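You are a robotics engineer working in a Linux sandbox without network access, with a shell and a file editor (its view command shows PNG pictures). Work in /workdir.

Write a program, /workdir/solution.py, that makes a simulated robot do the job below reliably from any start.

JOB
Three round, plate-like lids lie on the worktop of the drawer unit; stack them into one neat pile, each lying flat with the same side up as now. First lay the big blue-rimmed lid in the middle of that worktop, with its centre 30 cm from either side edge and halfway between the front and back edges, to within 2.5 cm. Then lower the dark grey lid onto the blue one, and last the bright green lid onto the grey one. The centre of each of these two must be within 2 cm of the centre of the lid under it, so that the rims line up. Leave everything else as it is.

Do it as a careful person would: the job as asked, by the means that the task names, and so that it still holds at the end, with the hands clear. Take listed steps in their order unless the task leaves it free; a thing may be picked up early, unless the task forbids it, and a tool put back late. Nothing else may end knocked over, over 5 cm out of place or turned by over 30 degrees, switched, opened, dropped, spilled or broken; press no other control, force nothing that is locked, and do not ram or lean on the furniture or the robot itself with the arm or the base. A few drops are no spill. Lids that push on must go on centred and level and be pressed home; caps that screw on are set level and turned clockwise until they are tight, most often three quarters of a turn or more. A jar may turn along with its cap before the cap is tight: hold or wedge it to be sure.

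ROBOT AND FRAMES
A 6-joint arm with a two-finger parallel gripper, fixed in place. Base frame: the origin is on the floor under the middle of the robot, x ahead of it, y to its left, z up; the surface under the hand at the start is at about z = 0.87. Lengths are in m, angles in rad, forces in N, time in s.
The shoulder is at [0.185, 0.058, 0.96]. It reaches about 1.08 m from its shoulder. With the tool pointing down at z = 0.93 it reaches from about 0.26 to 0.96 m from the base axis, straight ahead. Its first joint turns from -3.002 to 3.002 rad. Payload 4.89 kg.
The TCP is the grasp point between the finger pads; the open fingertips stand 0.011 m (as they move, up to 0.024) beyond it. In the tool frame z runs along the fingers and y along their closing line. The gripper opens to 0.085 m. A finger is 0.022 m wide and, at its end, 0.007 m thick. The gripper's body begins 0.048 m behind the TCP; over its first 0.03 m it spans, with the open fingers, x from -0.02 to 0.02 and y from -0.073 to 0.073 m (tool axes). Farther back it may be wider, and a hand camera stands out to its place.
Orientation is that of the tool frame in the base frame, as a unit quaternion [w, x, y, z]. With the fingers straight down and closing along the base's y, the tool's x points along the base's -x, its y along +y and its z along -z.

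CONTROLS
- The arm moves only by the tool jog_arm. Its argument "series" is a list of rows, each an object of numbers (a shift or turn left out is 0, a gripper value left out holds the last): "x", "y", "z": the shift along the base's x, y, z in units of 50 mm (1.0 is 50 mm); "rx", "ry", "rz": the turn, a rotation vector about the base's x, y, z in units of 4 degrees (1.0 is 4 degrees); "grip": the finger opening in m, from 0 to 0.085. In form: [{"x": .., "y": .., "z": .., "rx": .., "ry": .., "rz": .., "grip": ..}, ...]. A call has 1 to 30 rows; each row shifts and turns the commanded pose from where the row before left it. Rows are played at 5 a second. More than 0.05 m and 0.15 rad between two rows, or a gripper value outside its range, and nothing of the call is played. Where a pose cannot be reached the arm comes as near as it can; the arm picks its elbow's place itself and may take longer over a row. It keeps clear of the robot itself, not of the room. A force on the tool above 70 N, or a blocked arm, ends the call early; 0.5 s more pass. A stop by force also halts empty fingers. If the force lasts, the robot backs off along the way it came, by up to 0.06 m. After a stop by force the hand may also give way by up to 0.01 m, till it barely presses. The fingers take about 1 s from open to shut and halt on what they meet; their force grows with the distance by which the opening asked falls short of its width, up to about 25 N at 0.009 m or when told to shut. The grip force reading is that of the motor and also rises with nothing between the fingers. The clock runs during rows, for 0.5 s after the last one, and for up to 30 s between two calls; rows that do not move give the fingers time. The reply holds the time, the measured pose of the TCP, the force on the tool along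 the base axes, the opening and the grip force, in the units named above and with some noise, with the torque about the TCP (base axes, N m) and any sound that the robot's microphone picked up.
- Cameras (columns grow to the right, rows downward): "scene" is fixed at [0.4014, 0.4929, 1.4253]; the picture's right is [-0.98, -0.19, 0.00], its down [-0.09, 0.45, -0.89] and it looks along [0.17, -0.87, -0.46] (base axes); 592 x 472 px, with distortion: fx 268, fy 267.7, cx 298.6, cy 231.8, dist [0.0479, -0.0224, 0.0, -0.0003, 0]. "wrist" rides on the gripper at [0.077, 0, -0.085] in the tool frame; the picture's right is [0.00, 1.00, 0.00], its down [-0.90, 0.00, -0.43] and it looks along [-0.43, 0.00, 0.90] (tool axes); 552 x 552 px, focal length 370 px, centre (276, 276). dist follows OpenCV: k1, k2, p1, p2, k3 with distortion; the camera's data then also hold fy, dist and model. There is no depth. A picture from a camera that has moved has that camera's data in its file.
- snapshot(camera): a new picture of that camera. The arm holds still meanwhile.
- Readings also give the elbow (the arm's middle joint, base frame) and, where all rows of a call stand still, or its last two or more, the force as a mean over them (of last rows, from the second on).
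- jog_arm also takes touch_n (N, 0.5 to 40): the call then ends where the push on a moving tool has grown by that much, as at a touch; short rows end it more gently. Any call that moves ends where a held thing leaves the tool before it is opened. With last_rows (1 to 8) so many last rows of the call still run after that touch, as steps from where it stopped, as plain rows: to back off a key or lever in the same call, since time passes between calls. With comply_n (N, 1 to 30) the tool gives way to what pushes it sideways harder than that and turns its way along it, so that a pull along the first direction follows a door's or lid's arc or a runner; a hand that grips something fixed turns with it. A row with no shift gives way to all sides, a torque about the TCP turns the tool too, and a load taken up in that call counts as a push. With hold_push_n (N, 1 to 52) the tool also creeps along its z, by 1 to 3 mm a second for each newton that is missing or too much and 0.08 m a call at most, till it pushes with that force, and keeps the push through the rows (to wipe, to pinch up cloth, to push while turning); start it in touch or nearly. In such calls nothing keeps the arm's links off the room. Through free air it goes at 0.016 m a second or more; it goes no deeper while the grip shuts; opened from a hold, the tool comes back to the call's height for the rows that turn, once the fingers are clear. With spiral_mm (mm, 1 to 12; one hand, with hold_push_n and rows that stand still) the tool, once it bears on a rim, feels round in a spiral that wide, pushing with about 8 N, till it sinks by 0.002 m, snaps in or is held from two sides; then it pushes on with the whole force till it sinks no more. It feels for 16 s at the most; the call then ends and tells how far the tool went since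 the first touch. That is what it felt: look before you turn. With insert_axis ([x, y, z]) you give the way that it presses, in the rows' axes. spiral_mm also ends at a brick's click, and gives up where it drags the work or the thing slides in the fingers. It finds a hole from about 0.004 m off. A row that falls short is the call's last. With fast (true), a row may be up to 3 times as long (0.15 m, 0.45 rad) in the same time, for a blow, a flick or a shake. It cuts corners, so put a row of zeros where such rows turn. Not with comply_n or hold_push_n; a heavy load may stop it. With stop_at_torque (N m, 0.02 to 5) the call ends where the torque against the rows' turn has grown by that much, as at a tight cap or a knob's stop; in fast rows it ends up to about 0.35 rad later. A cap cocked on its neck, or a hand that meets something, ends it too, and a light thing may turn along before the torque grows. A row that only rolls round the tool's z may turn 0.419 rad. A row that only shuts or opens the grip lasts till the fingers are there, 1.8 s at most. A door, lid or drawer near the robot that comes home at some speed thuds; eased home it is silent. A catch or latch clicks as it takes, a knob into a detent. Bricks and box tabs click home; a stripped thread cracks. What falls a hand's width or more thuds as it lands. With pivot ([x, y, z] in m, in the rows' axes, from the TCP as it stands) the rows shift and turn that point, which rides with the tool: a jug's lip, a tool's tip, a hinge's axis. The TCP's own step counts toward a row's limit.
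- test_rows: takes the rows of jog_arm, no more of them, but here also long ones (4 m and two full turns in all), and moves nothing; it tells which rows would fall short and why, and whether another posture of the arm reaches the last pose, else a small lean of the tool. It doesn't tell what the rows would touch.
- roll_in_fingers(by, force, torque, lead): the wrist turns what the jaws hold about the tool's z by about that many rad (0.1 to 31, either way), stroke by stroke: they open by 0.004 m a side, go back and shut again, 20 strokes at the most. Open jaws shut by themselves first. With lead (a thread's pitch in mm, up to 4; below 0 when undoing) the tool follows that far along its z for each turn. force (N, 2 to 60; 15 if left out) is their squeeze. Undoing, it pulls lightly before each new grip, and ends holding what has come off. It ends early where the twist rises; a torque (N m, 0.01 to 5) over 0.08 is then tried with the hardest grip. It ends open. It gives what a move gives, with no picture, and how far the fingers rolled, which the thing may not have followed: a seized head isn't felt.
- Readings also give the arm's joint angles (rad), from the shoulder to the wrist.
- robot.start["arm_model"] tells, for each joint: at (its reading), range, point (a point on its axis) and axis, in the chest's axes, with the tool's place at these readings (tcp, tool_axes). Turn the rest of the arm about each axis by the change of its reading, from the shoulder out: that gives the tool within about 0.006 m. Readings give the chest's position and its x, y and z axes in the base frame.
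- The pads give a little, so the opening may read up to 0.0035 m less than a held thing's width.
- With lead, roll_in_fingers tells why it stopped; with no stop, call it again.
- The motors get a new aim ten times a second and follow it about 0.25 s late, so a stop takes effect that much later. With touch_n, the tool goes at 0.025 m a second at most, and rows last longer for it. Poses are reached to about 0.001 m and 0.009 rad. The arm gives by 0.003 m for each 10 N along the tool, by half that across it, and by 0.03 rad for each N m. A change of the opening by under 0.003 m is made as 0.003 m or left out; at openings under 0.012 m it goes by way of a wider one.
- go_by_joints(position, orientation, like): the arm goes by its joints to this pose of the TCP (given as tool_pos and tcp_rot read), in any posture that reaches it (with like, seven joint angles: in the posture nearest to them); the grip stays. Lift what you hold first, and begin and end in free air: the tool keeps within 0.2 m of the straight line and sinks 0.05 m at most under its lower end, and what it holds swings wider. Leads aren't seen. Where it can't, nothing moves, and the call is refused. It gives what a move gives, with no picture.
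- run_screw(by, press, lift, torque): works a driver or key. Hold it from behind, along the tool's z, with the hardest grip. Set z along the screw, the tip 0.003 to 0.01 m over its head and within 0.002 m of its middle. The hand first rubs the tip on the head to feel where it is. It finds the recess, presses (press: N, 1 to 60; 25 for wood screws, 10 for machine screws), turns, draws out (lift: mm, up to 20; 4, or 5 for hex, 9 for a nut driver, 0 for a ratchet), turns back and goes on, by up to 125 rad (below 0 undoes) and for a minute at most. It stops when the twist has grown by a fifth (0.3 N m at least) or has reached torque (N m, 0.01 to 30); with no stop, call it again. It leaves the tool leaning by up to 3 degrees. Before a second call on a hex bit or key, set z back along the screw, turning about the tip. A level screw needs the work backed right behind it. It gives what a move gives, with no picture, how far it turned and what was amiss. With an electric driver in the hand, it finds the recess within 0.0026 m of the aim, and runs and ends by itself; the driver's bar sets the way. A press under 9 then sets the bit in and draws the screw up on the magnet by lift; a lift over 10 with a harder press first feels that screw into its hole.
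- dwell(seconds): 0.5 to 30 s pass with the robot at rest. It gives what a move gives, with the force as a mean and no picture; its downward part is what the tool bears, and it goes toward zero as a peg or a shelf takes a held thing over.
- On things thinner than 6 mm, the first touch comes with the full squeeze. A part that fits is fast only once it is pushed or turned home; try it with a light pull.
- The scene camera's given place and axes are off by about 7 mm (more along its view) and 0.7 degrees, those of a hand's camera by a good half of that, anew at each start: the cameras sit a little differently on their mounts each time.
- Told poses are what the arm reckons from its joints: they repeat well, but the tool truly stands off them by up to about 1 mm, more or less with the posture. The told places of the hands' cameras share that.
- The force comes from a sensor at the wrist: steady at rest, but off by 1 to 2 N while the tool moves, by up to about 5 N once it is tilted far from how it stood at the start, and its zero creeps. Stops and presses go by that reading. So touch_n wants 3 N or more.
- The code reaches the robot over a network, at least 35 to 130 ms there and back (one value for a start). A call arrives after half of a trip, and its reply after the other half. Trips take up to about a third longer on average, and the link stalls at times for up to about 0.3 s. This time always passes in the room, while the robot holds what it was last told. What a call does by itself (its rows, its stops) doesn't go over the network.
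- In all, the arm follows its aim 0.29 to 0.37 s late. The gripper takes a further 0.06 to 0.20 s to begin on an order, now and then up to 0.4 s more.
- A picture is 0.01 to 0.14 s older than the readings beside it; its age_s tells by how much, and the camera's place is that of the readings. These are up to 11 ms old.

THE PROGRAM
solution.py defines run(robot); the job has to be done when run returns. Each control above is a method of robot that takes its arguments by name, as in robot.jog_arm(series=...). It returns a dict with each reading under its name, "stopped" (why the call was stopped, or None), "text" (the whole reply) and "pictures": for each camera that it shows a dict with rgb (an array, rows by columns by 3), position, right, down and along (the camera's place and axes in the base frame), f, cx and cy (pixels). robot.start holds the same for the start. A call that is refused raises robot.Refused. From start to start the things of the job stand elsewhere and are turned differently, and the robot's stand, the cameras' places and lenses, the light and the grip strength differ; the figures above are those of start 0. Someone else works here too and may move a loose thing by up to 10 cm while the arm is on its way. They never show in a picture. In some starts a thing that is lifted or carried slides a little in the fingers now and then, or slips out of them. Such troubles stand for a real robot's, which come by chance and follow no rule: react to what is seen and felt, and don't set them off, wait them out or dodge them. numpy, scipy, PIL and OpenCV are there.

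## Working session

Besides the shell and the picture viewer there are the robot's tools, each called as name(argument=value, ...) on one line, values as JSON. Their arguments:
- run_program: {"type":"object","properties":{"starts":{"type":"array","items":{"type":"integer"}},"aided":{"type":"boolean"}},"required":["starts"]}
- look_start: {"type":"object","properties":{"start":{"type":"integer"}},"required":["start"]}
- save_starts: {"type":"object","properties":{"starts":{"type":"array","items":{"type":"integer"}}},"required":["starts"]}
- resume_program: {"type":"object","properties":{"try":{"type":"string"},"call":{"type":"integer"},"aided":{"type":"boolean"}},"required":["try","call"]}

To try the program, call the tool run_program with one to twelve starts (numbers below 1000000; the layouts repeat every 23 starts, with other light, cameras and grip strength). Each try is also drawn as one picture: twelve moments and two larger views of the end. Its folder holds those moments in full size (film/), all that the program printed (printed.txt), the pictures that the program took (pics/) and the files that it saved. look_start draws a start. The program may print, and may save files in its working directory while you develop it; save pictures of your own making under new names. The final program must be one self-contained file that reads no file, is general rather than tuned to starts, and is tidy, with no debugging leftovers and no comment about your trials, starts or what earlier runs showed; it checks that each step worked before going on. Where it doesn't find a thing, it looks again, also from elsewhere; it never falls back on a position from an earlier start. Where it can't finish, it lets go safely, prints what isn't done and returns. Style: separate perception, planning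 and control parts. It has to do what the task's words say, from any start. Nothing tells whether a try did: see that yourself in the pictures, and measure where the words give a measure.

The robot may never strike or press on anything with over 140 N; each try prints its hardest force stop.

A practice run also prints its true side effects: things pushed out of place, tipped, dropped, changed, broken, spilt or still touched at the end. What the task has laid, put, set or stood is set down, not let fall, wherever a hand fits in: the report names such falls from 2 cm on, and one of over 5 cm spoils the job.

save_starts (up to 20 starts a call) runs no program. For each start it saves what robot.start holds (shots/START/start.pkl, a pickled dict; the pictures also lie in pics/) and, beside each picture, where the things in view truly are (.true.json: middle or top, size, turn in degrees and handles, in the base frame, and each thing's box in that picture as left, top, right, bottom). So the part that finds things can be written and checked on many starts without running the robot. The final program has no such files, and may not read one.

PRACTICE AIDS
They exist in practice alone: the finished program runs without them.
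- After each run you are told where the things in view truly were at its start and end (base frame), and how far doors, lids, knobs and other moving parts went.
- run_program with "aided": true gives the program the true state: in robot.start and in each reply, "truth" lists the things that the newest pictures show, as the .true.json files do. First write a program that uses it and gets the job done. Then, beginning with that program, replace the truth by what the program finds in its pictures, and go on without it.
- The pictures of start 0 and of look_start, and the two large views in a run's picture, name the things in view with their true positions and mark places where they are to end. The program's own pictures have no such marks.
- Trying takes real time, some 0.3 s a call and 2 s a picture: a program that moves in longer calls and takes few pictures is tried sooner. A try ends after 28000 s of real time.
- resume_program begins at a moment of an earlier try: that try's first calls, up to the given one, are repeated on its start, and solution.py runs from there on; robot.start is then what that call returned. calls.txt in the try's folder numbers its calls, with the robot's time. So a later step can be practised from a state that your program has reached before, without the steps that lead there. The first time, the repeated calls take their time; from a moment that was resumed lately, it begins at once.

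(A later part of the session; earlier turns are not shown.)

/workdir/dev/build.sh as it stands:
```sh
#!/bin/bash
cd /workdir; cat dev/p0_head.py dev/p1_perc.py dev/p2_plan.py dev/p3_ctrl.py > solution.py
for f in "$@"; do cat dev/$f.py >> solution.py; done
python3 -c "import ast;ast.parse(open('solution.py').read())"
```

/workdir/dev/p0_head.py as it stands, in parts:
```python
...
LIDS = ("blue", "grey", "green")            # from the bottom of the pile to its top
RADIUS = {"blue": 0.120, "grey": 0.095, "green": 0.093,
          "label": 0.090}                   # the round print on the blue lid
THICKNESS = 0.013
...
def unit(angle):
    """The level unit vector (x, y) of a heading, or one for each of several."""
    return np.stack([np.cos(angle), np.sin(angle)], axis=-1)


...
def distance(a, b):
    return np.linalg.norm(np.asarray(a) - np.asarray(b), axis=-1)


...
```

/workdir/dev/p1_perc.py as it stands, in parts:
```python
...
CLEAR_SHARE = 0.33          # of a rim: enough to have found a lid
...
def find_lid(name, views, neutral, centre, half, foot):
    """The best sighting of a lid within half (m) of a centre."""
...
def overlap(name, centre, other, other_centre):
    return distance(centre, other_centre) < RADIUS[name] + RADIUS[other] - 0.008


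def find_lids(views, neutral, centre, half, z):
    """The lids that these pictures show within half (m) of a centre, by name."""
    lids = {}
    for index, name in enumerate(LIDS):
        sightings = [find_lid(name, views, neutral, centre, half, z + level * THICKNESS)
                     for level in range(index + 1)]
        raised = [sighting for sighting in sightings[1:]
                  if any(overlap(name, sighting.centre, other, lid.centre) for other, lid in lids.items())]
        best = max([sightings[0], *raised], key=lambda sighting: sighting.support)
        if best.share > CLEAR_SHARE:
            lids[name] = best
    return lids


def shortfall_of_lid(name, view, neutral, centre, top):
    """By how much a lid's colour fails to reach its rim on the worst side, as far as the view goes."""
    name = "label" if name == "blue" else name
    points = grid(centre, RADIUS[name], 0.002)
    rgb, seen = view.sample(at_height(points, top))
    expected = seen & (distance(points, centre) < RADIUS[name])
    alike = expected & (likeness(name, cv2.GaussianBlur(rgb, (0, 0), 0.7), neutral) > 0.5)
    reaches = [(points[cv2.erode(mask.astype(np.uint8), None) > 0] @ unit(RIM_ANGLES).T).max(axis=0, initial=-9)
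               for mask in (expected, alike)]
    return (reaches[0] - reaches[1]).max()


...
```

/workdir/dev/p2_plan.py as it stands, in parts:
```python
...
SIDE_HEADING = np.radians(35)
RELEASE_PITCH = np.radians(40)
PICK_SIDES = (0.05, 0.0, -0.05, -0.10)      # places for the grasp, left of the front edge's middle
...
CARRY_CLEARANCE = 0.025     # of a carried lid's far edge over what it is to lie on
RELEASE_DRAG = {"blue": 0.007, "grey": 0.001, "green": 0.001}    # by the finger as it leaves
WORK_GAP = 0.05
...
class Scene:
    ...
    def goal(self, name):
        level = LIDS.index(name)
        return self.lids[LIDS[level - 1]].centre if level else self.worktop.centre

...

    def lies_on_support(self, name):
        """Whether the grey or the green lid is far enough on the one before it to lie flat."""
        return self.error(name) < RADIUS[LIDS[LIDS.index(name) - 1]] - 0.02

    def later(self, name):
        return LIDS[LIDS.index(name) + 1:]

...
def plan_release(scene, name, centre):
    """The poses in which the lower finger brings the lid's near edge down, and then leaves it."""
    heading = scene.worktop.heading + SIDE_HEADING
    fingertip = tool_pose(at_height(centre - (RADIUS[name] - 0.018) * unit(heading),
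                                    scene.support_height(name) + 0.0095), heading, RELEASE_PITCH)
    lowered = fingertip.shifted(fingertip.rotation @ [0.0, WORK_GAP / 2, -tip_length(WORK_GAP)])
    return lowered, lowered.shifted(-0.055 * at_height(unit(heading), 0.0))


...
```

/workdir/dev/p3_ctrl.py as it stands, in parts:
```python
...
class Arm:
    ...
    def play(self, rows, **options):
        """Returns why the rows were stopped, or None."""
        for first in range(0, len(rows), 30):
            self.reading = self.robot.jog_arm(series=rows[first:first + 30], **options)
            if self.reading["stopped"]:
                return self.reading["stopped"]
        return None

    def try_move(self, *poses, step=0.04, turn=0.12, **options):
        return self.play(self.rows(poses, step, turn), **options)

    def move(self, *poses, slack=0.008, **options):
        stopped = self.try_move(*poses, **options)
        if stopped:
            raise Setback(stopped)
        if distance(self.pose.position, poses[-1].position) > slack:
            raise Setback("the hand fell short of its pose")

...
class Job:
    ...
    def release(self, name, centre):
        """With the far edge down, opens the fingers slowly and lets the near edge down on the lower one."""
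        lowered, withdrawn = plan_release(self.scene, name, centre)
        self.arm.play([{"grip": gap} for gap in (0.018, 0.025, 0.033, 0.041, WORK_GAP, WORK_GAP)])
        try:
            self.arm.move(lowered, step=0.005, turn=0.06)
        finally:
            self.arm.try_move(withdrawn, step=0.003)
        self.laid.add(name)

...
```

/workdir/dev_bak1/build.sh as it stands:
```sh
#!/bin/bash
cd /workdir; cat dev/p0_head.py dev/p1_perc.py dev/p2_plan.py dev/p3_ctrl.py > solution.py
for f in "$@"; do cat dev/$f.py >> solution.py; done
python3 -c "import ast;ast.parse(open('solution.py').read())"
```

run_program(starts=[21,12,4,7,11,13], aided=true)

```text
start 21: the program ran to its end; ended at 315 s after 201 calls; force stops 0; side effects: none; picture: runs/018_start21/film.png
truly, at the start (base frame, m): container lid middle [0.41, -0.197, 0.876], turned 90.0 degrees; supply unit worktop top [0.548, -0.38, 0.87], turned -90.0 degrees; container lid middle [0.38, -0.537, 0.876], turned 90.0 degrees; container lid middle [0.7, -0.147, 0.876], turned 90.0 degrees; top supply unit drawer middle [0.482, -0.38, 0.744], slid to 0.0 (shut 0.0, open 0.445)
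truly, at the end (base frame, m): container lid middle [0.54, -0.386, 0.876], turned 91.0 degrees; supply unit worktop top [0.548, -0.38, 0.87], turned -90.0 degrees; container lid middle [0.542, -0.385, 0.889], turned 91.0 degrees; container lid middle [0.542, -0.386, 0.902], turned 90.0 degrees; top supply unit drawer middle [0.482, -0.38, 0.744], slid to 0.0 (shut 0.0, open 0.445); empty roll core middle [0.79, -0.617, 0.898], turned 90.0 degrees
truly, parts that move: top supply unit drawer slides from 0 (shut) to 445 (open) mm: 0 at the start, 0 to 0 on the way, 0 at the end; second supply unit drawer slides from 0 (shut) to 445 (open) mm: 0 at the start, 0 to 0 on the way, 0 at the end; cardboard box left flap turns from -90 (shut) to 60 (open) degrees: 7 at the start, 7 to 7 on the way, 7 at the end; third supply unit drawer slides from 0 (shut) to 445 (open) mm: 0 at the start, 0 to 0 on the way, 0 at the end
slide grey | slide blue | lay blue | slide grey | lay grey | slide green | lay green | blue 11 mm | grey 3 mm | green 2 mm

start 12: the program ran to its end; ended at 323 s after 219 calls; force stops 0; side effects: none; picture: runs/018_start12/film.png
truly, at the start (base frame, m): container lid middle [0.436, -0.22, 0.876], turned 90.0 degrees; supply unit worktop top [0.548, -0.38, 0.87], turned -90.0 degrees; container lid middle [0.406, -0.56, 0.876], turned 90.0 degrees; container lid middle [0.726, -0.17, 0.876], turned 90.0 degrees
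truly, at the end (base frame, m): container lid middle [0.539, -0.389, 0.876], turned 90.0 degrees; supply unit worktop top [0.548, -0.38, 0.87], turned -90.0 degrees; container lid middle [0.539, -0.391, 0.889], turned 91.0 degrees; container lid middle [0.543, -0.385, 0.902], turned 91.0 degrees; empty roll core middle [0.816, -0.64, 0.898], turned 90.0 degrees
truly, parts that move: top supply unit drawer slides from 0 (shut) to 445 (open) mm: 0 at the start, 0 to 0 on the way, 0 at the end; second supply unit drawer slides from 0 (shut) to 445 (open) mm: 0 at the start, 0 to 0 on the way, 0 at the end
slide grey | slide blue | lay blue | slide blue | slide grey | lay grey | slide green | lay green | blue 13 mm | grey 2 mm | green 6 mm

start 4: the program ran to its end; ended at 287 s after 196 calls; force stops 0; side effects: none; picture: runs/018_start4/film.png
truly, at the start (base frame, m): container lid middle [0.495, -0.27, 0.876], turned 90.0 degrees; supply unit worktop top [0.598, -0.43, 0.87], turned -90.0 degrees; container lid middle [0.465, -0.61, 0.876], turned 90.0 degrees; container lid middle [0.785, -0.22, 0.876], turned 90.0 degrees
truly, at the end (base frame, m): container lid middle [0.599, -0.429, 0.876], turned 90.0 degrees; supply unit worktop top [0.598, -0.43, 0.87], turned -90.0 degrees; container lid middle [0.6, -0.428, 0.889], turned 90.0 degrees; container lid middle [0.599, -0.43, 0.902], turned 91.0 degrees; top supply unit drawer middle [0.532, -0.43, 0.744], slid to 0.0 (shut 0.0, open 0.445); empty roll core middle [0.875, -0.69, 0.898], turned 90.0 degrees
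truly, parts that move: top supply unit drawer slides from 0 (shut) to 445 (open) mm: 0 at the start, 0 to 0 on the way, 0 at the end; cardboard box left flap turns from -90 (shut) to 60 (open) degrees: 7 at the start, 7 to 7 on the way, 7 at the end; second supply unit drawer slides from 0 (shut) to 445 (open) mm: 0 at the start, 0 to 0 on the way, 0 at the end; third supply unit drawer slides from 0 (shut) to 445 (open) mm: 0 at the start, 0 to 0 on the way, 0 at the end
slide grey | slide blue | lay blue | slide grey | lay grey | slide green | lay green | blue 2 mm | grey 1 mm | green 3 mm

start 7: the program ran to its end; ended at 368 s after 249 calls; force stops 0; side effects: none; picture: runs/018_start7/film.png
truly, at the start (base frame, m): container lid middle [0.534, -0.27, 0.876], turned 90.0 degrees; supply unit worktop top [0.648, -0.43, 0.87], turned -90.0 degrees; container lid middle [0.504, -0.61, 0.876], turned 90.0 degrees; container lid middle [0.824, -0.22, 0.876], turned 90.0 degrees
truly, at the end (base frame, m): container lid middle [0.652, -0.427, 0.876], turned 89.0 degrees; supply unit worktop top [0.648, -0.43, 0.87], turned -90.0 degrees; container lid middle [0.647, -0.433, 0.889], turned 90.0 degrees; container lid middle [0.655, -0.425, 0.902], turned 93.0 degrees; top supply unit drawer middle [0.582, -0.43, 0.744], slid to 0.0 (shut 0.0, open 0.445); empty roll core middle [0.914, -0.69, 0.898], turned 90.0 degrees
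truly, parts that move: top supply unit drawer slides from 0 (shut) to 445 (open) mm: 0 at the start, 0 to 0 on the way, 0 at the end; cardboard box left flap turns from -90 (shut) to 60 (open) degrees: 7 at the start, 7 to 7 on the way, 7 at the end; second supply unit drawer slides from 0 (shut) to 445 (open) mm: 0 at the start, 0 to 0 on the way, 0 at the end; third supply unit drawer slides from 0 (shut) to 445 (open) mm: 0 at the start, 0 to 0 on the way, 0 at the end
slide grey | slide blue | lay blue | slide grey | lay grey | slide green | push grey | push grey | lay green | push green | blue 5 mm | grey 6 mm | green 9 mm

start 11: the program ran to its end; ended at 311 s after 198 calls; force stops 0; side effects: none; picture: runs/018_start11/film.png
truly, at the start (base frame, m): container lid middle [0.443, -0.27, 0.876], turned 90.0 degrees; supply unit worktop top [0.598, -0.43, 0.87], turned -90.0 degrees; container lid middle [0.413, -0.61, 0.876], turned 90.0 degrees; container lid middle [0.733, -0.22, 0.876], turned 90.0 degrees
truly, at the end (base frame, m): container lid middle [0.586, -0.439, 0.876], turned 90.0 degrees; supply unit worktop top [0.598, -0.43, 0.87], turned -90.0 degrees; container lid middle [0.582, -0.443, 0.889], turned 90.0 degrees; container lid middle [0.573, -0.45, 0.902], turned 90.0 degrees; top supply unit drawer middle [0.532, -0.43, 0.744], slid to 0.0 (shut 0.0, open 0.445); empty roll core middle [0.823, -0.69, 0.898], turned 90.0 degrees
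truly, parts that move: top supply unit drawer slides from 0 (shut) to 445 (open) mm: 0 at the start, 0 to 0 on the way, 0 at the end; second supply unit drawer slides from 0 (shut) to 445 (open) mm: 0 at the start, 0 to 0 on the way, 0 at the end; cardboard box left flap turns from -90 (shut) to 60 (open) degrees: 7 at the start, 7 to 7 on the way, 7 at the end; third supply unit drawer slides from 0 (shut) to 445 (open) mm: 0 at the start, 0 to 0 on the way, 0 at the end
slide grey | slide blue | lay blue | slide grey | lay grey | slide green | lay green | blue 16 mm | grey 7 mm | green 10 mm

start 13: the program ran to its end; ended at 311 s after 198 calls; force stops 0; side effects: none; picture: runs/018_start13/film.png
truly, at the start (base frame, m): container lid middle [0.48, -0.27, 0.876], turned 90.0 degrees; supply unit worktop top [0.598, -0.43, 0.87], turned -90.0 degrees; container lid middle [0.45, -0.61, 0.876], turned 90.0 degrees; container lid middle [0.77, -0.22, 0.876], turned 90.0 degrees
truly, at the end (base frame, m): container lid middle [0.592, -0.435, 0.876], turned 90.0 degrees; supply unit worktop top [0.598, -0.43, 0.87], turned -90.0 degrees; container lid middle [0.592, -0.436, 0.889], turned 90.0 degrees; container lid middle [0.588, -0.439, 0.902], turned 90.0 degrees; top supply unit drawer middle [0.532, -0.43, 0.744], slid to 0.0 (shut 0.0, open 0.445); empty roll core middle [0.86, -0.69, 0.898], turned 90.0 degrees
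truly, parts that move: top supply unit drawer slides from 0 (shut) to 445 (open) mm: 0 at the start, 0 to 0 on the way, 0 at the end; second supply unit drawer slides from 0 (shut) to 445 (open) mm: 0 at the start, 0 to 0 on the way, 0 at the end
slide grey | slide blue | lay blue | slide grey | lay grey | slide green | lay green | blue 9 mm | grey 2 mm | green 4 mm
```

```bash
cd /workdir && for s in 21 12 4 7 11 13; do echo == $s; grep -E "^  hold" runs/018_start$s/log.txt | awk '{printf "%s:%s,%s,%s|%s,%s,%s  ", substr($2,1,3),$5,$6,$7,$9,$10,$11; if(NR%5==0) print ""}'; done; cat > dev/rel.py <<'E'
import sys,re
for f in sys.argv[1:]:
    L=open(f).read().split('\n'); print('==',f)
    idx=[i for i,l in enumerate(L) if l.startswith('  hold') and not any(m.startswith('  hold') for m in L[i+1:i+4])]
    for i in idx:
        print(L[i])
        for l in L[i-1:i]+L[i+1:i+5]: print(re.sub(r'0\.','.',l.replace(', ',' '))[4:170])
E
python3 dev/rel.py runs/018_start11/log.txt runs/018_start13/log.txt
```

```text
== 21
blu:5,0,2.2|1,-2,0.8  blu:1,0,2.2|1,-1,1.9  blu:0,0,2.2|1,-1,2.1  blu:0,0,1.5|1,-1,2.3  blu:2,0,2.2|0,-1,1.9  
gre:0,0,0.8|1,-2,1.0  gre:0,0,0.8|1,-2,1.8  gre:-0,0,1.5|1,-2,1.7  gre:-0,0,2.2|1,-2,2.2  gre:0,-0,2.2|1,-2,2.1  
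gre:1,-1,0.8|1,-2,1.0  gre:0,-0,2.2|1,-2,2.1  gre:1,-0,1.5|1,-2,2.2  gre:1,-0,1.5|0,-2,2.1  gre:1,-0,2.2|0,-2,2.3  
== 12
blu:-1,-0,0.0|-2,-2,0.8  blu:-3,-0,7.5|-1,-1,8.8  blu:-3,-0,8.2|-1,-1,9.9  blu:-3,-0,7.5|-1,-2,9.7  blu:-2,-0,8.2|-1,-2,9.9  
gre:-4,-1,0.8|-2,-3,0.6  gre:-4,-2,2.2|-2,-3,1.7  gre:-4,-2,1.5|-2,-3,1.9  gre:-7,-2,3.0|-5,-3,3.6  gre:-6,-2,3.0|-5,-4,3.7  
gre:-3,-1,0.8|-2,-3,0.7  gre:-3,-1,1.5|-2,-3,1.7  gre:-3,-1,1.5|-1,-3,1.4  gre:-5,-1,3.7|-3,-3,5.4  gre:-5,-2,3.7|-3,-3,6.0  
== 4
blu:3,-0,0.8|2,-3,0.6  blu:6,0,2.2|2,-2,2.0  blu:6,0,2.2|1,-3,1.9  blu:-0,0,2.2|1,-3,2.2  blu:1,0,3.0|2,-3,2.3  
gre:-0,1,1.5|1,-1,0.7  gre:0,1,2.2|1,-1,1.7  gre:0,1,3.0|2,-2,2.0  gre:5,1,2.2|6,-1,3.2  gre:5,1,3.0|7,-1,2.7  
gre:-1,-0,1.5|1,-2,0.9  gre:-1,-0,2.2|0,-2,2.0  gre:-1,-0,1.5|0,-2,1.7  gre:-0,-0,3.0|1,-2,2.0  gre:-0,0,2.2|1,-2,2.1  
== 7
blu:2,0,1.5|-2,-0,1.0  blu:2,0,1.5|-1,-0,1.9  blu:3,-0,1.5|-1,-0,2.0  blu:-2,-0,1.5|-1,1,2.1  blu:-2,-0,2.2|-1,0,2.1  
gre:-9,-2,0.0|0,-2,1.1  gre:-2,-1,1.5|0,-1,2.0  gre:3,-1,3.7|6,-2,3.5  gre:3,-1,3.0|6,-2,3.9  gre:3,-1,3.7|5,-2,4.0  
gre:-3,-1,0.8|-1,-1,1.3  gre:0,1,3.0|2,0,2.8  gre:1,0,3.0|3,-0,2.7  gre:2,-0,3.0|4,-0,3.0  gre:2,0,3.0|3,-0,2.9  
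== 11
blu:1,0,0.8|0,-1,1.0  blu:0,0,0.8|1,-2,1.9  blu:1,0,0.8|1,-1,1.8  blu:0,-0,4.5|1,-1,4.8  blu:0,0,3.7|1,-1,4.7  
gre:-1,1,1.5|1,-2,0.7  gre:-1,0,3.0|1,-2,1.6  gre:-1,0,1.5|1,-2,1.8  gre:-1,1,3.0|0,-1,1.7  gre:-1,0,3.0|0,-1,1.5  
gre:-0,0,1.5|2,-1,1.2  gre:0,0,2.2|1,-1,1.9  gre:0,0,2.2|1,-2,2.1  gre:0,0,2.2|1,-1,2.4  gre:0,0,2.2|1,-2,2.1  
== 13
blu:7,-0,0.8|1,0,1.0  blu:7,-0,2.2|1,0,2.1  blu:2,-0,2.2|1,1,2.1  blu:2,0,0.0|1,-0,2.0  blu:2,0,3.0|1,-0,2.4  
gre:1,1,1.5|1,0,0.9  gre:-2,1,3.0|1,-1,1.6  gre:0,1,1.5|1,0,2.0  gre:0,1,3.0|1,-1,2.1  gre:0,1,2.2|1,-0,2.4  
gre:1,1,0.8|2,-1,0.8  gre:2,1,2.2|2,-0,2.2  gre:2,1,2.2|2,0,1.8  gre:2,1,3.0|1,-0,1.9  gre:2,1,2.2|1,-1,2.4  
== runs/018_start11/log.txt
  hold blue 128.0 est 0 0 3.7 true 1 -1 4.7
 128.0 [ .517 -.486  .935] .0124 [.6 .6 2.1]  [.608 -.424 .911]t12 [.38 -.663 .876]t0 [.733 -.22 .876]t0
 129.8 [ .519 -.485  .932] .0124 [-.3 .4 4.2]  [.609 -.423 .905]t14 [.38 -.663 .876]t0 [.733 -.22 .876]t0
 132.8 [ .519 -.485  .931] .0504 [-.3 .3 3.4]  [.604 -.426 .895]t9 [.38 -.663 .876]t0 [.733 -.22 .876]t0
 135.4 [ .522 -.483  .913] .0504 [-.2 -.2 1.8]  [.604 -.427 .89]t7 [.38 -.663 .876]t0 [.733 -.22 .876]t0
 14.0 [ .477 -.515  .912] .0504 [.3 .9 1.7]  [.593 -.435 .876]t0 [.38 -.663 .876]t0 [.733 -.22 .876]t0
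  hold grey 206.3 est -1 0 3.0 true 0 -1 1.5
 206.3 [ .526 -.482  .935] .0128 [-.7 1.0 2.9]  [.593 -.435 .876]t0 [.597 -.434 .92]t10 [.733 -.22 .876]t0
 208.0 [ .528 -.48   .931] .0128 [-.6 .3 2.9]  [.593 -.435 .876]t0 [.599 -.432 .913]t12 [.733 -.22 .876]t0
 21.8 [ .528 -.479  .933] .0492 [1.6 2.5 11.2]  [.592 -.435 .877]t0 [.595 -.435 .903]t8 [.733 -.22 .876]t0
 213.4 [ .53  -.478  .923] .0504 [.1 .7 1.8]  [.588 -.438 .876]t0 [.592 -.436 .901]t7 [.733 -.22 .876]t0
 218.0 [ .487 -.508  .924] .0504 [.3 .0 2.1]  [.588 -.438 .876]t0 [.584 -.442 .889]t0 [.733 -.22 .876]t0
  hold green 287.7 est 0 0 2.2 true 1 -2 2.1
 287.7 [ .515 -.489  .937] .0124 [-.5 -.2 3.0]  [.588 -.438 .876]t0 [.584 -.442 .889]t0 [.586 -.441 .925]t8
 289.5 [ .516 -.489  .935] .0124 [-.7 .5 3.1]  [.588 -.438 .876]t0 [.584 -.442 .889]t0 [.586 -.441 .919]t11
 292.5 [ .516 -.489  .935] .05 [-.4 .8 5.6]  [.588 -.438 .876]t0 [.584 -.442 .889]t0 [.582 -.445 .91]t5
 295.3 [ .522 -.483  .938] .0504 [-.2 .8 1.9]  [.586 -.439 .876]t0 [.582 -.443 .889]t0 [.582 -.444 .915]t8
 299.9 [ .476 -.516  .938] .0504 [.7 .6 2.5]  [.586 -.439 .876]t0 [.582 -.443 .889]t0 [.573 -.45 .902]t0
== runs/018_start13/log.txt
  hold blue 126.6 est 2 0 3.0 true 1 -0 2.4
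 126.6 [ .514 -.489  .932] .0124 [-.4 -1.1 -.5]  [.604 -.426 .906]t13 [.406 -.669 .876]t0 [.77 -.22 .876]t0
 128.4 [ .517 -.487  .932] .0124 [-1.0 -.7 -1.3]  [.607 -.424 .907]t12 [.406 -.669 .876]t0 [.77 -.22 .876]t0
 131.4 [ .517 -.486  .932] .05 [-.8 -1.2 -.9]  [.603 -.426 .895]t9 [.406 -.669 .876]t0 [.77 -.22 .876]t0
 133.9 [ .523 -.484  .912] .05 [-.4 -1.2 -.3]  [.604 -.426 .889]t6 [.406 -.669 .876]t0 [.77 -.22 .876]t0
 138.4 [ .477 -.517  .912] .05 [-.5 -.6 -.1]  [.595 -.434 .876]t0 [.406 -.669 .876]t0 [.77 -.22 .876]t0
  hold grey 203.4 est 0 1 2.2 true 1 -0 2.4
 203.4 [ .527 -.483  .935] .0124 [-.9 -.6 -.6]  [.595 -.434 .876]t0 [.598 -.433 .919]t10 [.77 -.22 .876]t0
 205.1 [ .529 -.481  .931] .0124 [-.7 -.7 -.1]  [.595 -.434 .876]t0 [.599 -.432 .911]t13 [.77 -.22 .876]t0
 208.0 [ .529 -.481  .933] .0492 [-.1 .0 4.6]  [.595 -.434 .877]t0 [.596 -.434 .903]t8 [.77 -.22 .876]t0
 21.6 [ .532 -.476  .924] .0508 [-.5 -.9 .0]  [.593 -.434 .876]t0 [.596 -.433 .9]t7 [.77 -.22 .876]t0
 215.1 [ .489 -.509  .926] .0504 [-.3 -.5 .5]  [.593 -.434 .876]t0 [.594 -.435 .889]t0 [.77 -.22 .876]t0
  hold green 286.6 est 2 1 2.2 true 1 -1 2.4
 286.6 [ .524 -.484  .939] .0124 [-1.4 -.5 -.5]  [.593 -.434 .876]t0 [.594 -.435 .889]t0 [.595 -.436 .927]t7
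 288.3 [ .525 -.485  .935] .0124 [-.2 -.2 -.3]  [.593 -.434 .876]t0 [.594 -.435 .889]t0 [.595 -.436 .92]t10
 291.2 [ .525 -.485  .935] .05 [.1 -.1 2.1]  [.593 -.434 .876]t0 [.593 -.435 .889]t0 [.592 -.438 .91]t5
 293.9 [ .532 -.478  .939] .0504 [-1.2 -.6 .2]  [.592 -.435 .876]t0 [.592 -.436 .889]t0 [.593 -.436 .915]t8
 298.5 [ .488 -.51   .939] .0504 [-.7 -.3 -.3]  [.592 -.435 .876]t0 [.592 -.436 .889]t0 [.588 -.439 .902]t0
```

```bash
cd /workdir && grep -n -A12 "^push" runs/018_start7/log.txt | grep -E "push|survey|^[0-9]+-   \." | cut -c1-200 | sed 's/0\./\./g' | head -50; grep survey runs/018_start7/log.txt | cut -c1-230 | sed 's/0\./\./g'
```

```text
122:push the grey lid
123-   . 255.8 [ .628 -.429  1.07 ] .0504 [-1.0, -.6, .4]  [.653, -.426, .876]t0 [.656, -.425, .889]t0 [.393, -.38, .876]t0
124-   . 257.5 [ .777 -.387  1.009] .0504 [-.3, -2.0, .2]  [.653, -.426, .876]t0 [.656, -.425, .889]t0 [.393, -.38, .876]t0
125-   . 258.6 [ .776 -.388  .949] .0504 [-.6, -1.1, -.2]  [.653, -.426, .876]t0 [.656, -.425, .889]t0 [.393, -.38, .876]t0
126-   . 261.1 [ .776 -.387  .909] .0504 [-.2, -.3, .5]  [.653, -.426, .876]t0 [.656, -.425, .889]t0 [.393, -.38, .876]t0
127-   . 263.6 [ .752 -.395  .909] .0504 [-.6, -1.0, .9]  [.653, -.426, .876]t0 [.654, -.425, .889]t0 [.393, -.38, .876]t0
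128-   . 264.7 [ .762 -.392  .908] .0504 [-.7, -1.1, .4]  [.653, -.426, .876]t0 [.654, -.425, .889]t0 [.393, -.38, .876]t0
129-   . 266.0 [ .762 -.392  1.001] .0504 [-1.0, -1.0, -.4]  [.653, -.426, .876]t0 [.654, -.425, .889]t0 [.393, -.38, .876]t0
130-   . 267.5 [ .762 -.392  1.001] .0853 [-1.3, -1.2, -.4]  [.653, -.426, .876]t0 [.654, -.425, .889]t0 [.393, -.38, .876]t0
131-   . 27.6 [ .408 -.299  1.221] .0853 [-.1, -1.3, .0]  [.653, -.426, .876]t0 [.654, -.425, .889]t0 [.393, -.38, .876]t0
132-   . 272.9 [ .408 -.56   1.221] .0853 [-.5, -1.4, .5]  [.653, -.426, .876]t0 [.654, -.425, .889]t0 [.393, -.38, .876]t0
133-   . 275.3 [ .628 -.43   1.071] .0853 [-1.0, -.7, -.3]  [.653, -.426, .876]t0 [.654, -.425, .889]t0 [.393, -.38, .876]t0
134-  survey t 275.3 z .8710 blue[ .654 -.426]L0s1.00 grey[ .664 -.422]L0s1.00 green[ .392 -.38 ]L0s1.00 clutter 46 [ .917 -.692] [.653, -.426, .876]t0 [.654, -.425, .889]t0 [.393, -.
135:push the grey lid
136-   . 277.5 [ .628 -.43   1.071] .0504 [-.6, -1.5, .1]  [.653, -.426, .876]t0 [.654, -.425, .889]t0 [.393, -.38, .876]t0
137-   . 28.1 [ .772 -.384  1.008] .0504 [-1.1, -.9, .4]  [.653, -.426, .876]t0 [.654, -.425, .889]t0 [.393, -.38, .876]t0
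138-   . 282.0 [ .773 -.382  .949] .0504 [-.6, -.8, .2]  [.653, -.426, .876]t0 [.654, -.425, .889]t0 [.393, -.38, .876]t0
139-   . 284.5 [ .774 -.383  .908] .0504 [-.7, -.9, .3]  [.653, -.426, .876]t0 [.654, -.425, .889]t0 [.393, -.38, .876]t0
140-   . 287.0 [ .75  -.391  .909] .0504 [-.2, -.7, .3]  [.653, -.426, .876]t0 [.654, -.425, .889]t0 [.393, -.38, .876]t0
141-   . 288.1 [ .761 -.387  .908] .0504 [-.5, -1.0, .3]  [.653, -.426, .876]t0 [.654, -.425, .889]t0 [.393, -.38, .876]t0
142-   . 289.4 [ .761 -.387  1.002] .0504 [-.1, -.5, .4]  [.653, -.426, .876]t0 [.654, -.425, .889]t0 [.393, -.38, .876]t0
143-   . 29.9 [ .761 -.387  1.002] .0853 [-.1, -.7, .3]  [.653, -.426, .876]t0 [.654, -.425, .889]t0 [.393, -.38, .876]t0
144-   . 293.9 [ .409 -.298  1.22 ] .0853 [.2, -.4, -.5]  [.653, -.426, .876]t0 [.654, -.425, .889]t0 [.393, -.38, .876]t0
145-   . 296.2 [ .407 -.56   1.22 ] .0853 [-.5, -1.4, .7]  [.653, -.426, .876]t0 [.654, -.425, .889]t0 [.393, -.38, .876]t0
146-   . 298.7 [ .629 -.429  1.072] .0853 [-.9, -1.6, -.3]  [.653, -.426, .876]t0 [.654, -.425, .889]t0 [.393, -.38, .876]t0
147-  survey t 298.7 z .8710 blue[ .653 -.426]L0s1.00 grey[ .654 -.424]L1s1.00 green[ .391 -.379]L0s1.00 clutter 38 [ .918 -.693] [.653, -.426, .876]t0 [.654, -.425, .889]t0 [.393, -.
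175:push the green lid
176-   . 347.7 [ .629 -.43   1.071] .0504 [-.6, -.8, -.3]  [.652, -.427, .876]t0 [.653, -.426, .889]t0 [.666, -.408, .902]t0
177-   . 35.1 [ .728 -.311  1.02 ] .0504 [-.4, -.9, .8]  [.652, -.427, .876]t0 [.653, -.426, .889]t0 [.666, -.408, .902]t0
178-   . 351.2 [ .727 -.312  .962] .0504 [-.6, .0, .7]  [.652, -.427, .876]t0 [.653, -.426, .889]t0 [.666, -.408, .902]t0
179-   . 353.8 [ .729 -.311  .921] .0504 [-.3, -.8, .6]  [.652, -.427, .876]t0 [.653, -.426, .889]t0 [.666, -.408, .902]t0
180-   . 356.8 [ .709 -.34   .922] .0504 [.2, -.5, .1]  [.652, -.427, .876]t0 [.647, -.433, .889]t0 [.655, -.425, .902]t0
181-   . 357.9 [ .716 -.33   .922] .0504 [-.5, -1.1, .3]  [.652, -.427, .876]t0 [.647, -.433, .889]t0 [.655, -.425, .902]t0
182-   . 359.0 [ .716 -.33   1.001] .0504 [-.7, -1.0, .4]  [.652, -.427, .876]t0 [.647, -.433, .889]t0 [.655, -.425, .902]t0
183-   . 36.5 [ .716 -.33   1.001] .0853 [-.7, -.9, .0]  [.652, -.427, .876]t0 [.647, -.433, .889]t0 [.655, -.425, .902]t0
184-   . 363.4 [ .407 -.299  1.221] .0853 [-.3, -1.2, -.2]  [.652, -.427, .876]t0 [.647, -.433, .889]t0 [.655, -.425, .902]t0
185-   . 365.6 [ .408 -.559  1.22 ] .0853 [-.7, -.7, .0]  [.652, -.427, .876]t0 [.647, -.433, .889]t0 [.655, -.425, .902]t0
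186-   . 368.2 [ .629 -.429  1.071] .0853 [-.8, -1.3, .3]  [.652, -.427, .876]t0 [.647, -.433, .889]t0 [.655, -.425, .902]t0
187-  survey t 368.2 z .8710 blue[ .652 -.427]L0s.88 grey[ .65  -.432]L1s.40 green[ .655 -.425]L2s1.00 clutter 41 [ .917 -.693] [.652, -.427, .876]t0 [.647, -.433, .889]t0 [.655, -.
  survey t 52.5 z .8700 blue[ .535 -.269]L0s1.00 grey[ .503 -.611]L0s.96 green[ .827 -.219]L0s1.00 clutter 38 [ .918 -.693] [.534, -.27, .876]t0 [.504, -.61, .876]t0 [.824, -.22, .876]t0
  survey t 75.5 z .8712 blue[ .533 -.269]L0s.93 grey[ .452 -.67 ]L0s.79 green[ .825 -.219]L0s1.00 clutter 46 [ .917 -.692] [.534, -.27, .876]t0 [.454, -.668, .876]t0 [.824, -.22, .876]t0
  survey t 99.2 z .8710 blue[ .411 -.376]L0s.98 grey[ .452 -.669]L0s.79 green[ .826 -.219]L0s1.00 clutter 45 [ .917 -.692] [.412, -.377, .876]t0 [.454, -.668, .876]t0 [.824, -.22, .876]t0
  survey t 145.4 z .8710 blue[ .653 -.425]L0s1.00 grey[ .453 -.669]L0s.81 green[ .825 -.219]L0s1.00 clutter 45 [ .917 -.692] [.653, -.426, .876]t0 [.454, -.668, .876]t0 [.824, -.22, .876]t0
  survey t 174.1 z .8710 blue[ .653 -.426]L0s1.00 grey[ .392 -.382]L0s.93 green[ .826 -.219]L0s1.00 clutter 44 [ .917 -.692] [.653, -.426, .876]t0 [.394, -.383, .876]t0 [.824, -.22, .876]t0
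  survey t 22.7 z .8710 blue[ .653 -.426]L0s1.00 grey[ .656 -.424]L1s1.00 green[ .826 -.219]L0s.99 clutter 43 [ .917 -.692] [.653, -.426, .876]t0 [.656, -.425, .889]t0 [.824, -.22, .876]t0
  survey t 253.7 z .8710 blue[ .653 -.426]L0s1.00 grey[ .665 -.422]L0s1.00 green[ .391 -.38 ]L0s1.00 clutter 45 [ .917 -.692] [.653, -.426, .876]t0 [.656, -.425, .889]t0 [.393, -.38, .876]t0
  survey t 275.3 z .8710 blue[ .654 -.426]L0s1.00 grey[ .664 -.422]L0s1.00 green[ .392 -.38 ]L0s1.00 clutter 46 [ .917 -.692] [.653, -.426, .876]t0 [.654, -.425, .889]t0 [.393, -.38, .876]t0
  survey t 298.7 z .8710 blue[ .653 -.426]L0s1.00 grey[ .654 -.424]L1s1.00 green[ .391 -.379]L0s1.00 clutter 38 [ .918 -.693] [.653, -.426, .876]t0 [.654, -.425, .889]t0 [.393, -.38, .876]t0
  survey t 345.6 z .8710 blue[ .652 -.426]L0s.72 grey[ .655 -.425]L1s.46 green[ .666 -.408]L2s1.00 clutter 47 [ .917 -.692] [.652, -.427, .876]t0 [.653, -.426, .889]t0 [.666, -.408, .902]t0
  survey t 368.2 z .8710 blue[ .652 -.427]L0s.88 grey[ .65  -.432]L1s.40 green[ .655 -.425]L2s1.00 clutter 41 [ .917 -.693] [.652, -.427, .876]t0 [.647, -.433, .889]t0 [.655, -.425, .902]t0
```

```bash
cd /workdir && python3 dev/rel.py runs/018_start7/log.txt | tail -6;  grep -n "" runs/018_start7/calls.txt | sed -n 222,238p | cut -c1-120; python3 - <<'E'
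import json,glob
f=sorted(glob.glob('/workdir/shots/7/pics/*.true.json'))[0]
for t in json.load(open(f)) if isinstance(json.load(open(f)),list) else json.load(open(f))['things']: print(t)
E
```

```text
  hold green 323.4 est 2 0 3.0 true 3 -0 2.9
 323.4 [ .585 -.473  .938] .0124 [-2.1 -.6 -5.0]  [.653 -.426 .876]t0 [.654 -.425 .889]t0 [.657 -.423 .925]t8
 325.0 [ .586 -.472  .936] .0124 [-2.9 -.4 -4.2]  [.653 -.426 .876]t0 [.654 -.425 .889]t0 [.658 -.422 .92]t10
 328.1 [ .586 -.472  .936] .0504 [-2.9 .0 -4.0]  [.653 -.426 .876]t0 [.654 -.425 .889]t0 [.656 -.424 .91]t5
 33.8 [ .593 -.466  .937] .0504 [-2.0 -.8 -1.8]  [.652 -.427 .876]t0 [.653 -.426 .889]t0 [.661 -.416 .906]t7
 335.3 [ .55  -.498  .94 ] .0504 [-1.3 .0 -2.5]  [.652 -.427 .876]t0 [.653 -.426 .889]t0 [.666 -.408 .902]t0
222:222 336.4 s jog_arm
223:223 337.9 s jog_arm
224:224 337.9 s test_rows
225:225 340.8 s jog_arm
226:226 340.9 s snapshot
227:227 341.0 s test_rows
228:228 343.1 s jog_arm
229:229 343.2 s snapshot
230:230 343.3 s test_rows
231:231 345.6 s jog_arm
232:232 345.6 s snapshot
233:233 347.7 s jog_arm
234:234 350.1 s jog_arm
235:235 351.2 s jog_arm
236:236 353.8 s jog_arm
237:237 356.8 s jog_arm
238:238 357.9 s jog_arm
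{'name': 'container lid', 'centre': [0.534, -0.27, 0.876], 'size': [0.241, 0.239, 0.013], 'yaw': 90.0, 'tilt': 0, 'foot_top_z': [0.87, 0.883], 'box': [232, 223, 300, 281]}
{'name': 'supply unit worktop', 'top': [0.648, -0.43, 0.87], 'size': [0.592, 0.56], 'yaw': -90.0}
{'name': 'container lid', 'centre': [0.504, -0.61, 0.876], 'size': [0.19, 0.189, 0.013], 'yaw': 90.0, 'tilt': 0, 'foot_top_z': [0.87, 0.883], 'box': [312, 286, 378, 353]}
{'name': 'container lid', 'centre': [0.824, -0.22, 0.876], 'size': [0.186, 0.185, 0.013], 'yaw': 90.0, 'tilt': 0, 'foot_top_z': [0.87, 0.883], 'box': [283, 183, 328, 216]}
```

```bash
cd /workdir && cat > dev/rel2.py <<'E'
import sys,re,numpy as np,glob
u=np.array([np.cos(np.radians(35)),np.sin(np.radians(35))]); v=np.array([-u[1],u[0]])
def T(l): 
    return sorted([(np.array(eval(a)),int(b)) for a,b in re.findall(r'(\[[^\]]*\])t(\d+)',l)],key=lambda t:t[0][2])
for f in sorted(sum([glob.glob(f'/workdir/runs/{a}_start*/log.txt') for a in sys.argv[1:]],[])):
    L=open(f).read().split('\n'); out=[]
    w=np.array([float(x) for x in re.search(r'worktop \[([^\]]*)\]',open(f).read()).group(1).split()])
    for i,l in enumerate(L):
        m=re.match(r'lay:? (the )?(\w+)',l)
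        if not m: continue
        name=m.group(2); j=next(k for k in range(i+1,len(L)) if L[k].startswith('  survey') or k==len(L)-1)
        M=[x for x in L[i+1:j] if x.startswith('   .')]
        gaps=[float(re.search(r'\] ([\d.]+) \[',x).group(1)) for x in M]
        held=[k for k,g in enumerate(gaps) if g<.018]
        if not held or held[-1]+3>=len(M): continue
        k=held[-1]; s=name[:4]+' '
        for q,x in enumerate(M[k:k+4]):
            t=[a for a in T(x) if np.linalg.norm(a[0][:2]-w)<.1]
            if not t: continue
            if q==0: base=t[-2][0][:2] if len(t)>1 else w; b0=t[0][0][:2]
            s+='%3.0f/%-2d'%(1000*(t[-1][0][:2]-base)@u,t[-1][1])
        F=[eval(re.search(r'\] [\d.]+ (\[[^\]]*\])',x).group(1))[2] for x in M[k:k+3]]
        s+=' s%2.0f F%2.0f'%(1000*(t[-1][0][:2]-base)@v,max(F)-F[0])
        if len(t)>1: s+=' b%3.0f'%(1000*(t[0][0][:2]-b0)@u)
        out.append(s)
    print(f.split('/')[-2].ljust(12),' | '.join(out))
E
python3 dev/rel2.py 014 018
```

```text
014_start0   blue  13/12 10/10  9/6   3/0  s 0 F 0 | grey   7/12  6/9   5/8   2/0  s-3 F 0 b  0 | gree   4/9   3/6   4/8   1/0  s 0 F 0 b  0
014_start1   blue  11/13  8/10  7/6   1/0  s 1 F 2 | grey   7/12  3/9   3/8  -6/0  s-1 F 1 b  0 | gree   5/10  3/6   4/7  -9/0  s-0 F 0 b  0
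014_start10  blue  12/13  8/10  7/6  -0/0  s-7 F 0 | grey  11/12  9/9   9/7  -3/0  s-10 F 0 b  0 | gree  11/10  9/11 15/10 14/0  s-6 F 1 b  0
014_start12  blue  10/12  8/10  6/7   0/0  s 0 F 0
014_start2   blue  13/13  9/10  7/6 -12/0  s-1 F 0 | grey   6/12  4/9   4/8   1/0  s 1 F 0 b  0 | gree   4/10  3/6   4/8   2/0  s-0 F 0 b  0
014_start21  blue  12/13 10/10  7/6   2/0  s 3 F 0 | grey   7/13  5/9   5/8  -0/0  s-2 F 0 b  0 | gree  -3/18 -5/15 -4/17 -4/0  s39 F 0
014_start3   blue  11/13  8/10  6/7  -1/0  s 1 F 0 | grey   9/12  5/8   4/7   0/0  s-1 F 2 b  0 | gree   5/9   4/6   4/7   0/0  s 0 F 0 b  0
014_start4   blue  10/13  8/10  7/6 -13/0  s 6 F 0 | grey   6/12  5/9   5/7   1/0  s-2 F 0 b  0 | gree   6/9   4/6   5/7   6/0  s 0 F 0 b  0
014_start6   blue  12/12 10/10 10/6   4/0  s-1 F 1 | grey   9/13  7/8   6/7   6/0  s-4 F 2 b  0 | gree   6/9   4/6   6/7   6/0  s 0 F 1 b  0
014_start7   blue  11/13  9/10  9/6   6/0  s 0 F 1 | grey  10/13  8/8   8/7   7/0  s-2 F 1 b  0 | gree   4/10  4/6   7/7   5/0  s-1 F 1 b  0
014_start8   blue  14/13 10/10  9/6   3/0  s 0 F 1 | grey   7/12  5/9   5/7   1/0  s-2 F 1 b  0 | gree   4/10  3/6   5/7   2/0  s-0 F 1 b  0
014_start9   blue  12/12  9/10  8/6  -7/0  s-3 F 0 | grey   7/12  5/8   5/7   3/0  s 0 F 0 b  0 | gree   6/10  4/6   7/7   6/0  s-0 F 0 b  0
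018_start11  blue  12/14  6/9   5/7  -8/0  s-1 F 0 | grey   7/12  2/8  -1/7 -11/0  s-1 F 8 b -6 | gree   2/11 -3/5  -3/8 -14/0  s-0 F 2 b -2
018_start12  blue  12/15  9/10  4/7 -21/0  s-2 F 0 | grey   9/13  5/9  -0/8 -10/0  s-2 F 8 b -9 | gree   6/11  3/5   1/8   3/0  s 2 F 3 b -4
018_start13  blue  10/12  6/9   6/6  -6/0  s-1 F 1 | grey   4/13  1/8   1/7  -1/0  s-0 F 5 b -2 | gree   0/10 -3/5  -1/8  -7/0  s 0 F 2 b -1
018_start21  blue  10/13  5/9   6/6  -4/0  s-1 F 2 | grey   5/13  2/8   1/7  -3/0  s-0 F 7 b -5 | gree   1/10 -3/5  -1/8  -3/0  s-0 F 2 b -2
018_start4   blue  13/13  8/9   8/6   4/0  s-3 F 0 | grey   5/13  1/7   4/7   2/0  s 1 F 0 b  0 | gree   2/10 -1/5  -1/8  -5/0  s-2 F 2 b -2
018_start7   blue  12/13  9/9   9/6   6/0  s 0 F 3 | grey   6/13  4/8   4/7   3/0  s-1 F 2 b  0 | gree   5/10  2/5  11/7  20/0  s 7 F 2 b -1
```

```bash
cd /workdir && python3 - <<'E'
def sub(s,a,b,new):
    i=s.index(a); j=s.index(b,i) if b else len(s)
    return s[:i]+new+s[j:]
s=open('dev/p1_perc.py').read()
s=sub(s,'def find_lids','def shortfall_of_lid','''def rests_on(centre, other, other_centre):
    """Whether a lid with this centre is far enough on another to lie flat."""
    return distance(centre, other_centre) < RADIUS[other] - 0.02


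def level_at(name, centre, lids):
    """How many of the lids found so far lie under one at this place. The grey one may be covered."""
    lower = {"grey": lids["blue"], **lids} if name == "green" and "blue" in lids else lids
    leans = any(overlap(name, centre, other, lid.centre) for other, lid in lower.items())
    return max(int(leans), sum(rests_on(centre, other, lid.centre) for other, lid in lower.items()))


def find_lids(views, neutral, centre, half, z):
    """The lids that these pictures show within half (m) of a centre, by name."""
    lids = {}
    for index, name in enumerate(LIDS):
        sightings = [find_lid(name, views, neutral, centre, half, z + level * THICKNESS)
                     for level in range(index + 1)]
        clearest = max(sightings, key=lambda sighting: sighting.support)
        sighting = sightings[level_at(name, clearest.centre, lids)]
        if sighting.share > CLEAR_SHARE:
            lids[name] = sighting
    return lids


''')
open('dev/p1_perc.py','w').write(s)
s=open('dev/p2_plan.py').read()
s=sub(s,'    def lies_on_support','    def later','''    def lies_on_support(self, name):
        return rests_on(self.lids[name].centre, LIDS[LIDS.index(name) - 1], self.goal(name))

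''')
s=s.replace('RELEASE_PITCH = np.radians(40)','RELEASE_PITCH = np.radians(46)').replace('{"blue": 0.007, "grey": 0.001, "green": 0.001}','{"blue": 0.006, "grey": 0.001, "green": 0.0}')
s=s.replace("(RADIUS[name] - 0.018) * unit(heading)","(RADIUS[name] - 0.015) * unit(heading)")
open('dev/p2_plan.py','w').write(s)
s=open('dev/p3_ctrl.py').read()
s=s.replace('''    def try_move(self, *poses, step=0.04, turn=0.12, **options):
        return self.play(self.rows(poses, step, turn), **options)
''','''    def try_move(self, *poses, step=0.04, turn=0.12, gap=None, **options):
        """With a gap, the fingers go to it evenly on the way."""
        rows = self.rows(poses, step, turn)
        if gap is not None:
            for row, opening in zip(rows, np.linspace(self.gap, gap, len(rows) + 1)[1:].tolist()):
                row["grip"] = opening
        return self.play(rows, **options)
''')
s=s.replace("(0.018, 0.025, 0.033, 0.041, WORK_GAP, WORK_GAP)","(0.018, 0.024, 0.030, 0.036, 0.036)").replace("self.arm.move(lowered, step=0.005, turn=0.06)","self.arm.move(lowered, step=0.005, turn=0.06, gap=WORK_GAP)")
open('dev/p3_ctrl.py','w').write(s)
E
dev/build.sh dbg verbose
```

```text
(no output)
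```

run_program(starts=[12,11,7,2], aided=true)

```text
start 12: the program ran to its end; ended at 307 s after 201 calls; force stops 0; side effects: none; picture: runs/019_start12/film.png
truly, at the start (base frame, m): container lid middle [0.436, -0.22, 0.876], turned 90.0 degrees; supply unit worktop top [0.548, -0.38, 0.87], turned -90.0 degrees; container lid middle [0.406, -0.56, 0.876], turned 90.0 degrees; container lid middle [0.726, -0.17, 0.876], turned 90.0 degrees
truly, at the end (base frame, m): container lid middle [0.551, -0.38, 0.876], turned 90.0 degrees; supply unit worktop top [0.548, -0.38, 0.87], turned -90.0 degrees; container lid middle [0.549, -0.383, 0.889], turned 90.0 degrees; container lid middle [0.549, -0.383, 0.902], turned 90.0 degrees; empty roll core middle [0.816, -0.64, 0.898], turned 90.0 degrees
truly, parts that move: top supply unit drawer slides from 0 (shut) to 445 (open) mm: 0 at the start, 0 to 0 on the way, 0 at the end; second supply unit drawer slides from 0 (shut) to 445 (open) mm: 0 at the start, 0 to 0 on the way, 0 at the end
slide grey | slide blue | lay blue | slide grey | lay grey | slide green | lay green | blue 3 mm | grey 3 mm | green 2 mm

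start 11: the program ran to its end; ended at 314 s after 198 calls; force stops 0; side effects: none; picture: runs/019_start11/film.png
truly, at the start (base frame, m): container lid middle [0.443, -0.27, 0.876], turned 90.0 degrees; supply unit worktop top [0.598, -0.43, 0.87], turned -90.0 degrees; container lid middle [0.413, -0.61, 0.876], turned 90.0 degrees; container lid middle [0.733, -0.22, 0.876], turned 90.0 degrees
truly, at the end (base frame, m): container lid middle [0.596, -0.431, 0.876], turned 90.0 degrees; supply unit worktop top [0.598, -0.43, 0.87], turned -90.0 degrees; container lid middle [0.592, -0.436, 0.889], turned 89.0 degrees; container lid middle [0.582, -0.444, 0.902], turned 90.0 degrees; top supply unit drawer middle [0.532, -0.43, 0.744], slid to 0.0 (shut 0.0, open 0.445); empty roll core middle [0.823, -0.69, 0.898], turned 90.0 degrees
truly, parts that move: top supply unit drawer slides from 0 (shut) to 445 (open) mm: 0 at the start, 0 to 0 on the way, 0 at the end; second supply unit drawer slides from 0 (shut) to 445 (open) mm: 0 at the start, 0 to 0 on the way, 0 at the end; cardboard box left flap turns from -90 (shut) to 60 (open) degrees: 7 at the start, 7 to 7 on the way, 7 at the end; third supply unit drawer slides from 0 (shut) to 445 (open) mm: 0 at the start, 0 to 0 on the way, 0 at the end
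slide grey | slide blue | lay blue | slide grey | lay grey | slide green | lay green | blue 3 mm | grey 8 mm | green 12 mm

start 7: the program ran to its end; ended at 302 s after 198 calls; force stops 0; side effects: none; picture: runs/019_start7/film.png
truly, at the start (base frame, m): container lid middle [0.534, -0.27, 0.876], turned 90.0 degrees; supply unit worktop top [0.648, -0.43, 0.87], turned -90.0 degrees; container lid middle [0.504, -0.61, 0.876], turned 90.0 degrees; container lid middle [0.824, -0.22, 0.876], turned 90.0 degrees
truly, at the end (base frame, m): container lid middle [0.654, -0.427, 0.876], turned 90.0 degrees; supply unit worktop top [0.648, -0.43, 0.87], turned -90.0 degrees; container lid middle [0.66, -0.425, 0.889], turned 90.0 degrees; container lid middle [0.664, -0.423, 0.902], turned 91.0 degrees; top supply unit drawer middle [0.582, -0.43, 0.744], slid to 0.0 (shut 0.0, open 0.445); empty roll core middle [0.914, -0.69, 0.898], turned 90.0 degrees
truly, parts that move: top supply unit drawer slides from 0 (shut) to 445 (open) mm: 0 at the start, 0 to 0 on the way, 0 at the end; cardboard box left flap turns from -90 (shut) to 60 (open) degrees: 7 at the start, 7 to 7 on the way, 7 at the end; second supply unit drawer slides from 0 (shut) to 445 (open) mm: 0 at the start, 0 to 0 on the way, 0 at the end; third supply unit drawer slides from 0 (shut) to 445 (open) mm: 0 at the start, 0 to 0 on the way, 0 at the end
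slide grey | slide blue | lay blue | slide grey | lay grey | slide green | lay green | blue 8 mm | grey 6 mm | green 4 mm

start 2: the program ran to its end; ended at 260 s after 193 calls; force stops 0; side effects: none; picture: runs/019_start2/film.png
truly, at the start (base frame, m): container lid middle [0.445, -0.27, 0.876], turned 90.0 degrees; supply unit worktop top [0.548, -0.43, 0.87], turned -90.0 degrees; container lid middle [0.415, -0.61, 0.876], turned 90.0 degrees; container lid middle [0.735, -0.22, 0.876], turned 90.0 degrees
truly, at the end (base frame, m): container lid middle [0.437, -0.313, 0.876], turned -173.0 degrees; supply unit worktop top [0.548, -0.43, 0.87], turned -90.0 degrees; container lid middle [0.419, -0.669, 0.876], turned 90.0 degrees; container lid middle [0.735, -0.22, 0.876], turned 90.0 degrees; top supply unit drawer middle [0.482, -0.43, 0.744], slid to 0.0 (shut 0.0, open 0.445); empty roll core middle [0.825, -0.69, 0.898], turned 90.0 degrees
truly, parts that move: top supply unit drawer slides from 0 (shut) to 445 (open) mm: 0 at the start, 0 to 0 on the way, 0 at the end; second supply unit drawer slides from 0 (shut) to 445 (open) mm: 0 at the start, 0 to 0 on the way, 0 at the end; third supply unit drawer slides from 0 (shut) to 445 (open) mm: 0 at the start, 0 to 0 on the way, 0 at the end
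slide grey | slide blue | lay blue | slide blue | setback: fingers did not meet blue | slide blue | setback: fingers did not meet blue | slide blue | setback: fingers did not meet blue | slide blue | setback: fingers did not meet blue | slide blue | setback: fingers did not meet blue | slide blue | setback: fingers did not meet blue | not done: too many setbacks | blue is NOT in place, 164 mm | grey is NOT in place, 360 mm | green is NOT in place, 554 mm
```

```bash
cd /workdir && python3 dev/rel2.py 019
```

```text
019_start11  blue   9/12  6/11  6/6  -4/0  s 0 F 0 | grey   5/12  2/10  2/7  -6/0  s-2 F 0 b  0 | gree   1/10 -1/7  -1/8 -13/0  s-1 F 0 b  0
019_start12  blue  10/13  7/11  4/6   0/0  s-1 F 0 | grey   7/12  4/9   4/8  -3/0  s-1 F 0 b  0 | gree   5/9   4/7   4/7   0/0  s 0 F 0 b  0
019_start2   blue   9/15  8/12-10/9 -64/9  s 8 F 0
019_start7   blue  10/14  9/11  8/6   7/0  s-1 F 2 | grey   6/13  4/10  6/7   6/0  s-2 F 3 b  0 | gree   3/10  2/6   4/6   4/0  s-1 F 2 b  0
```

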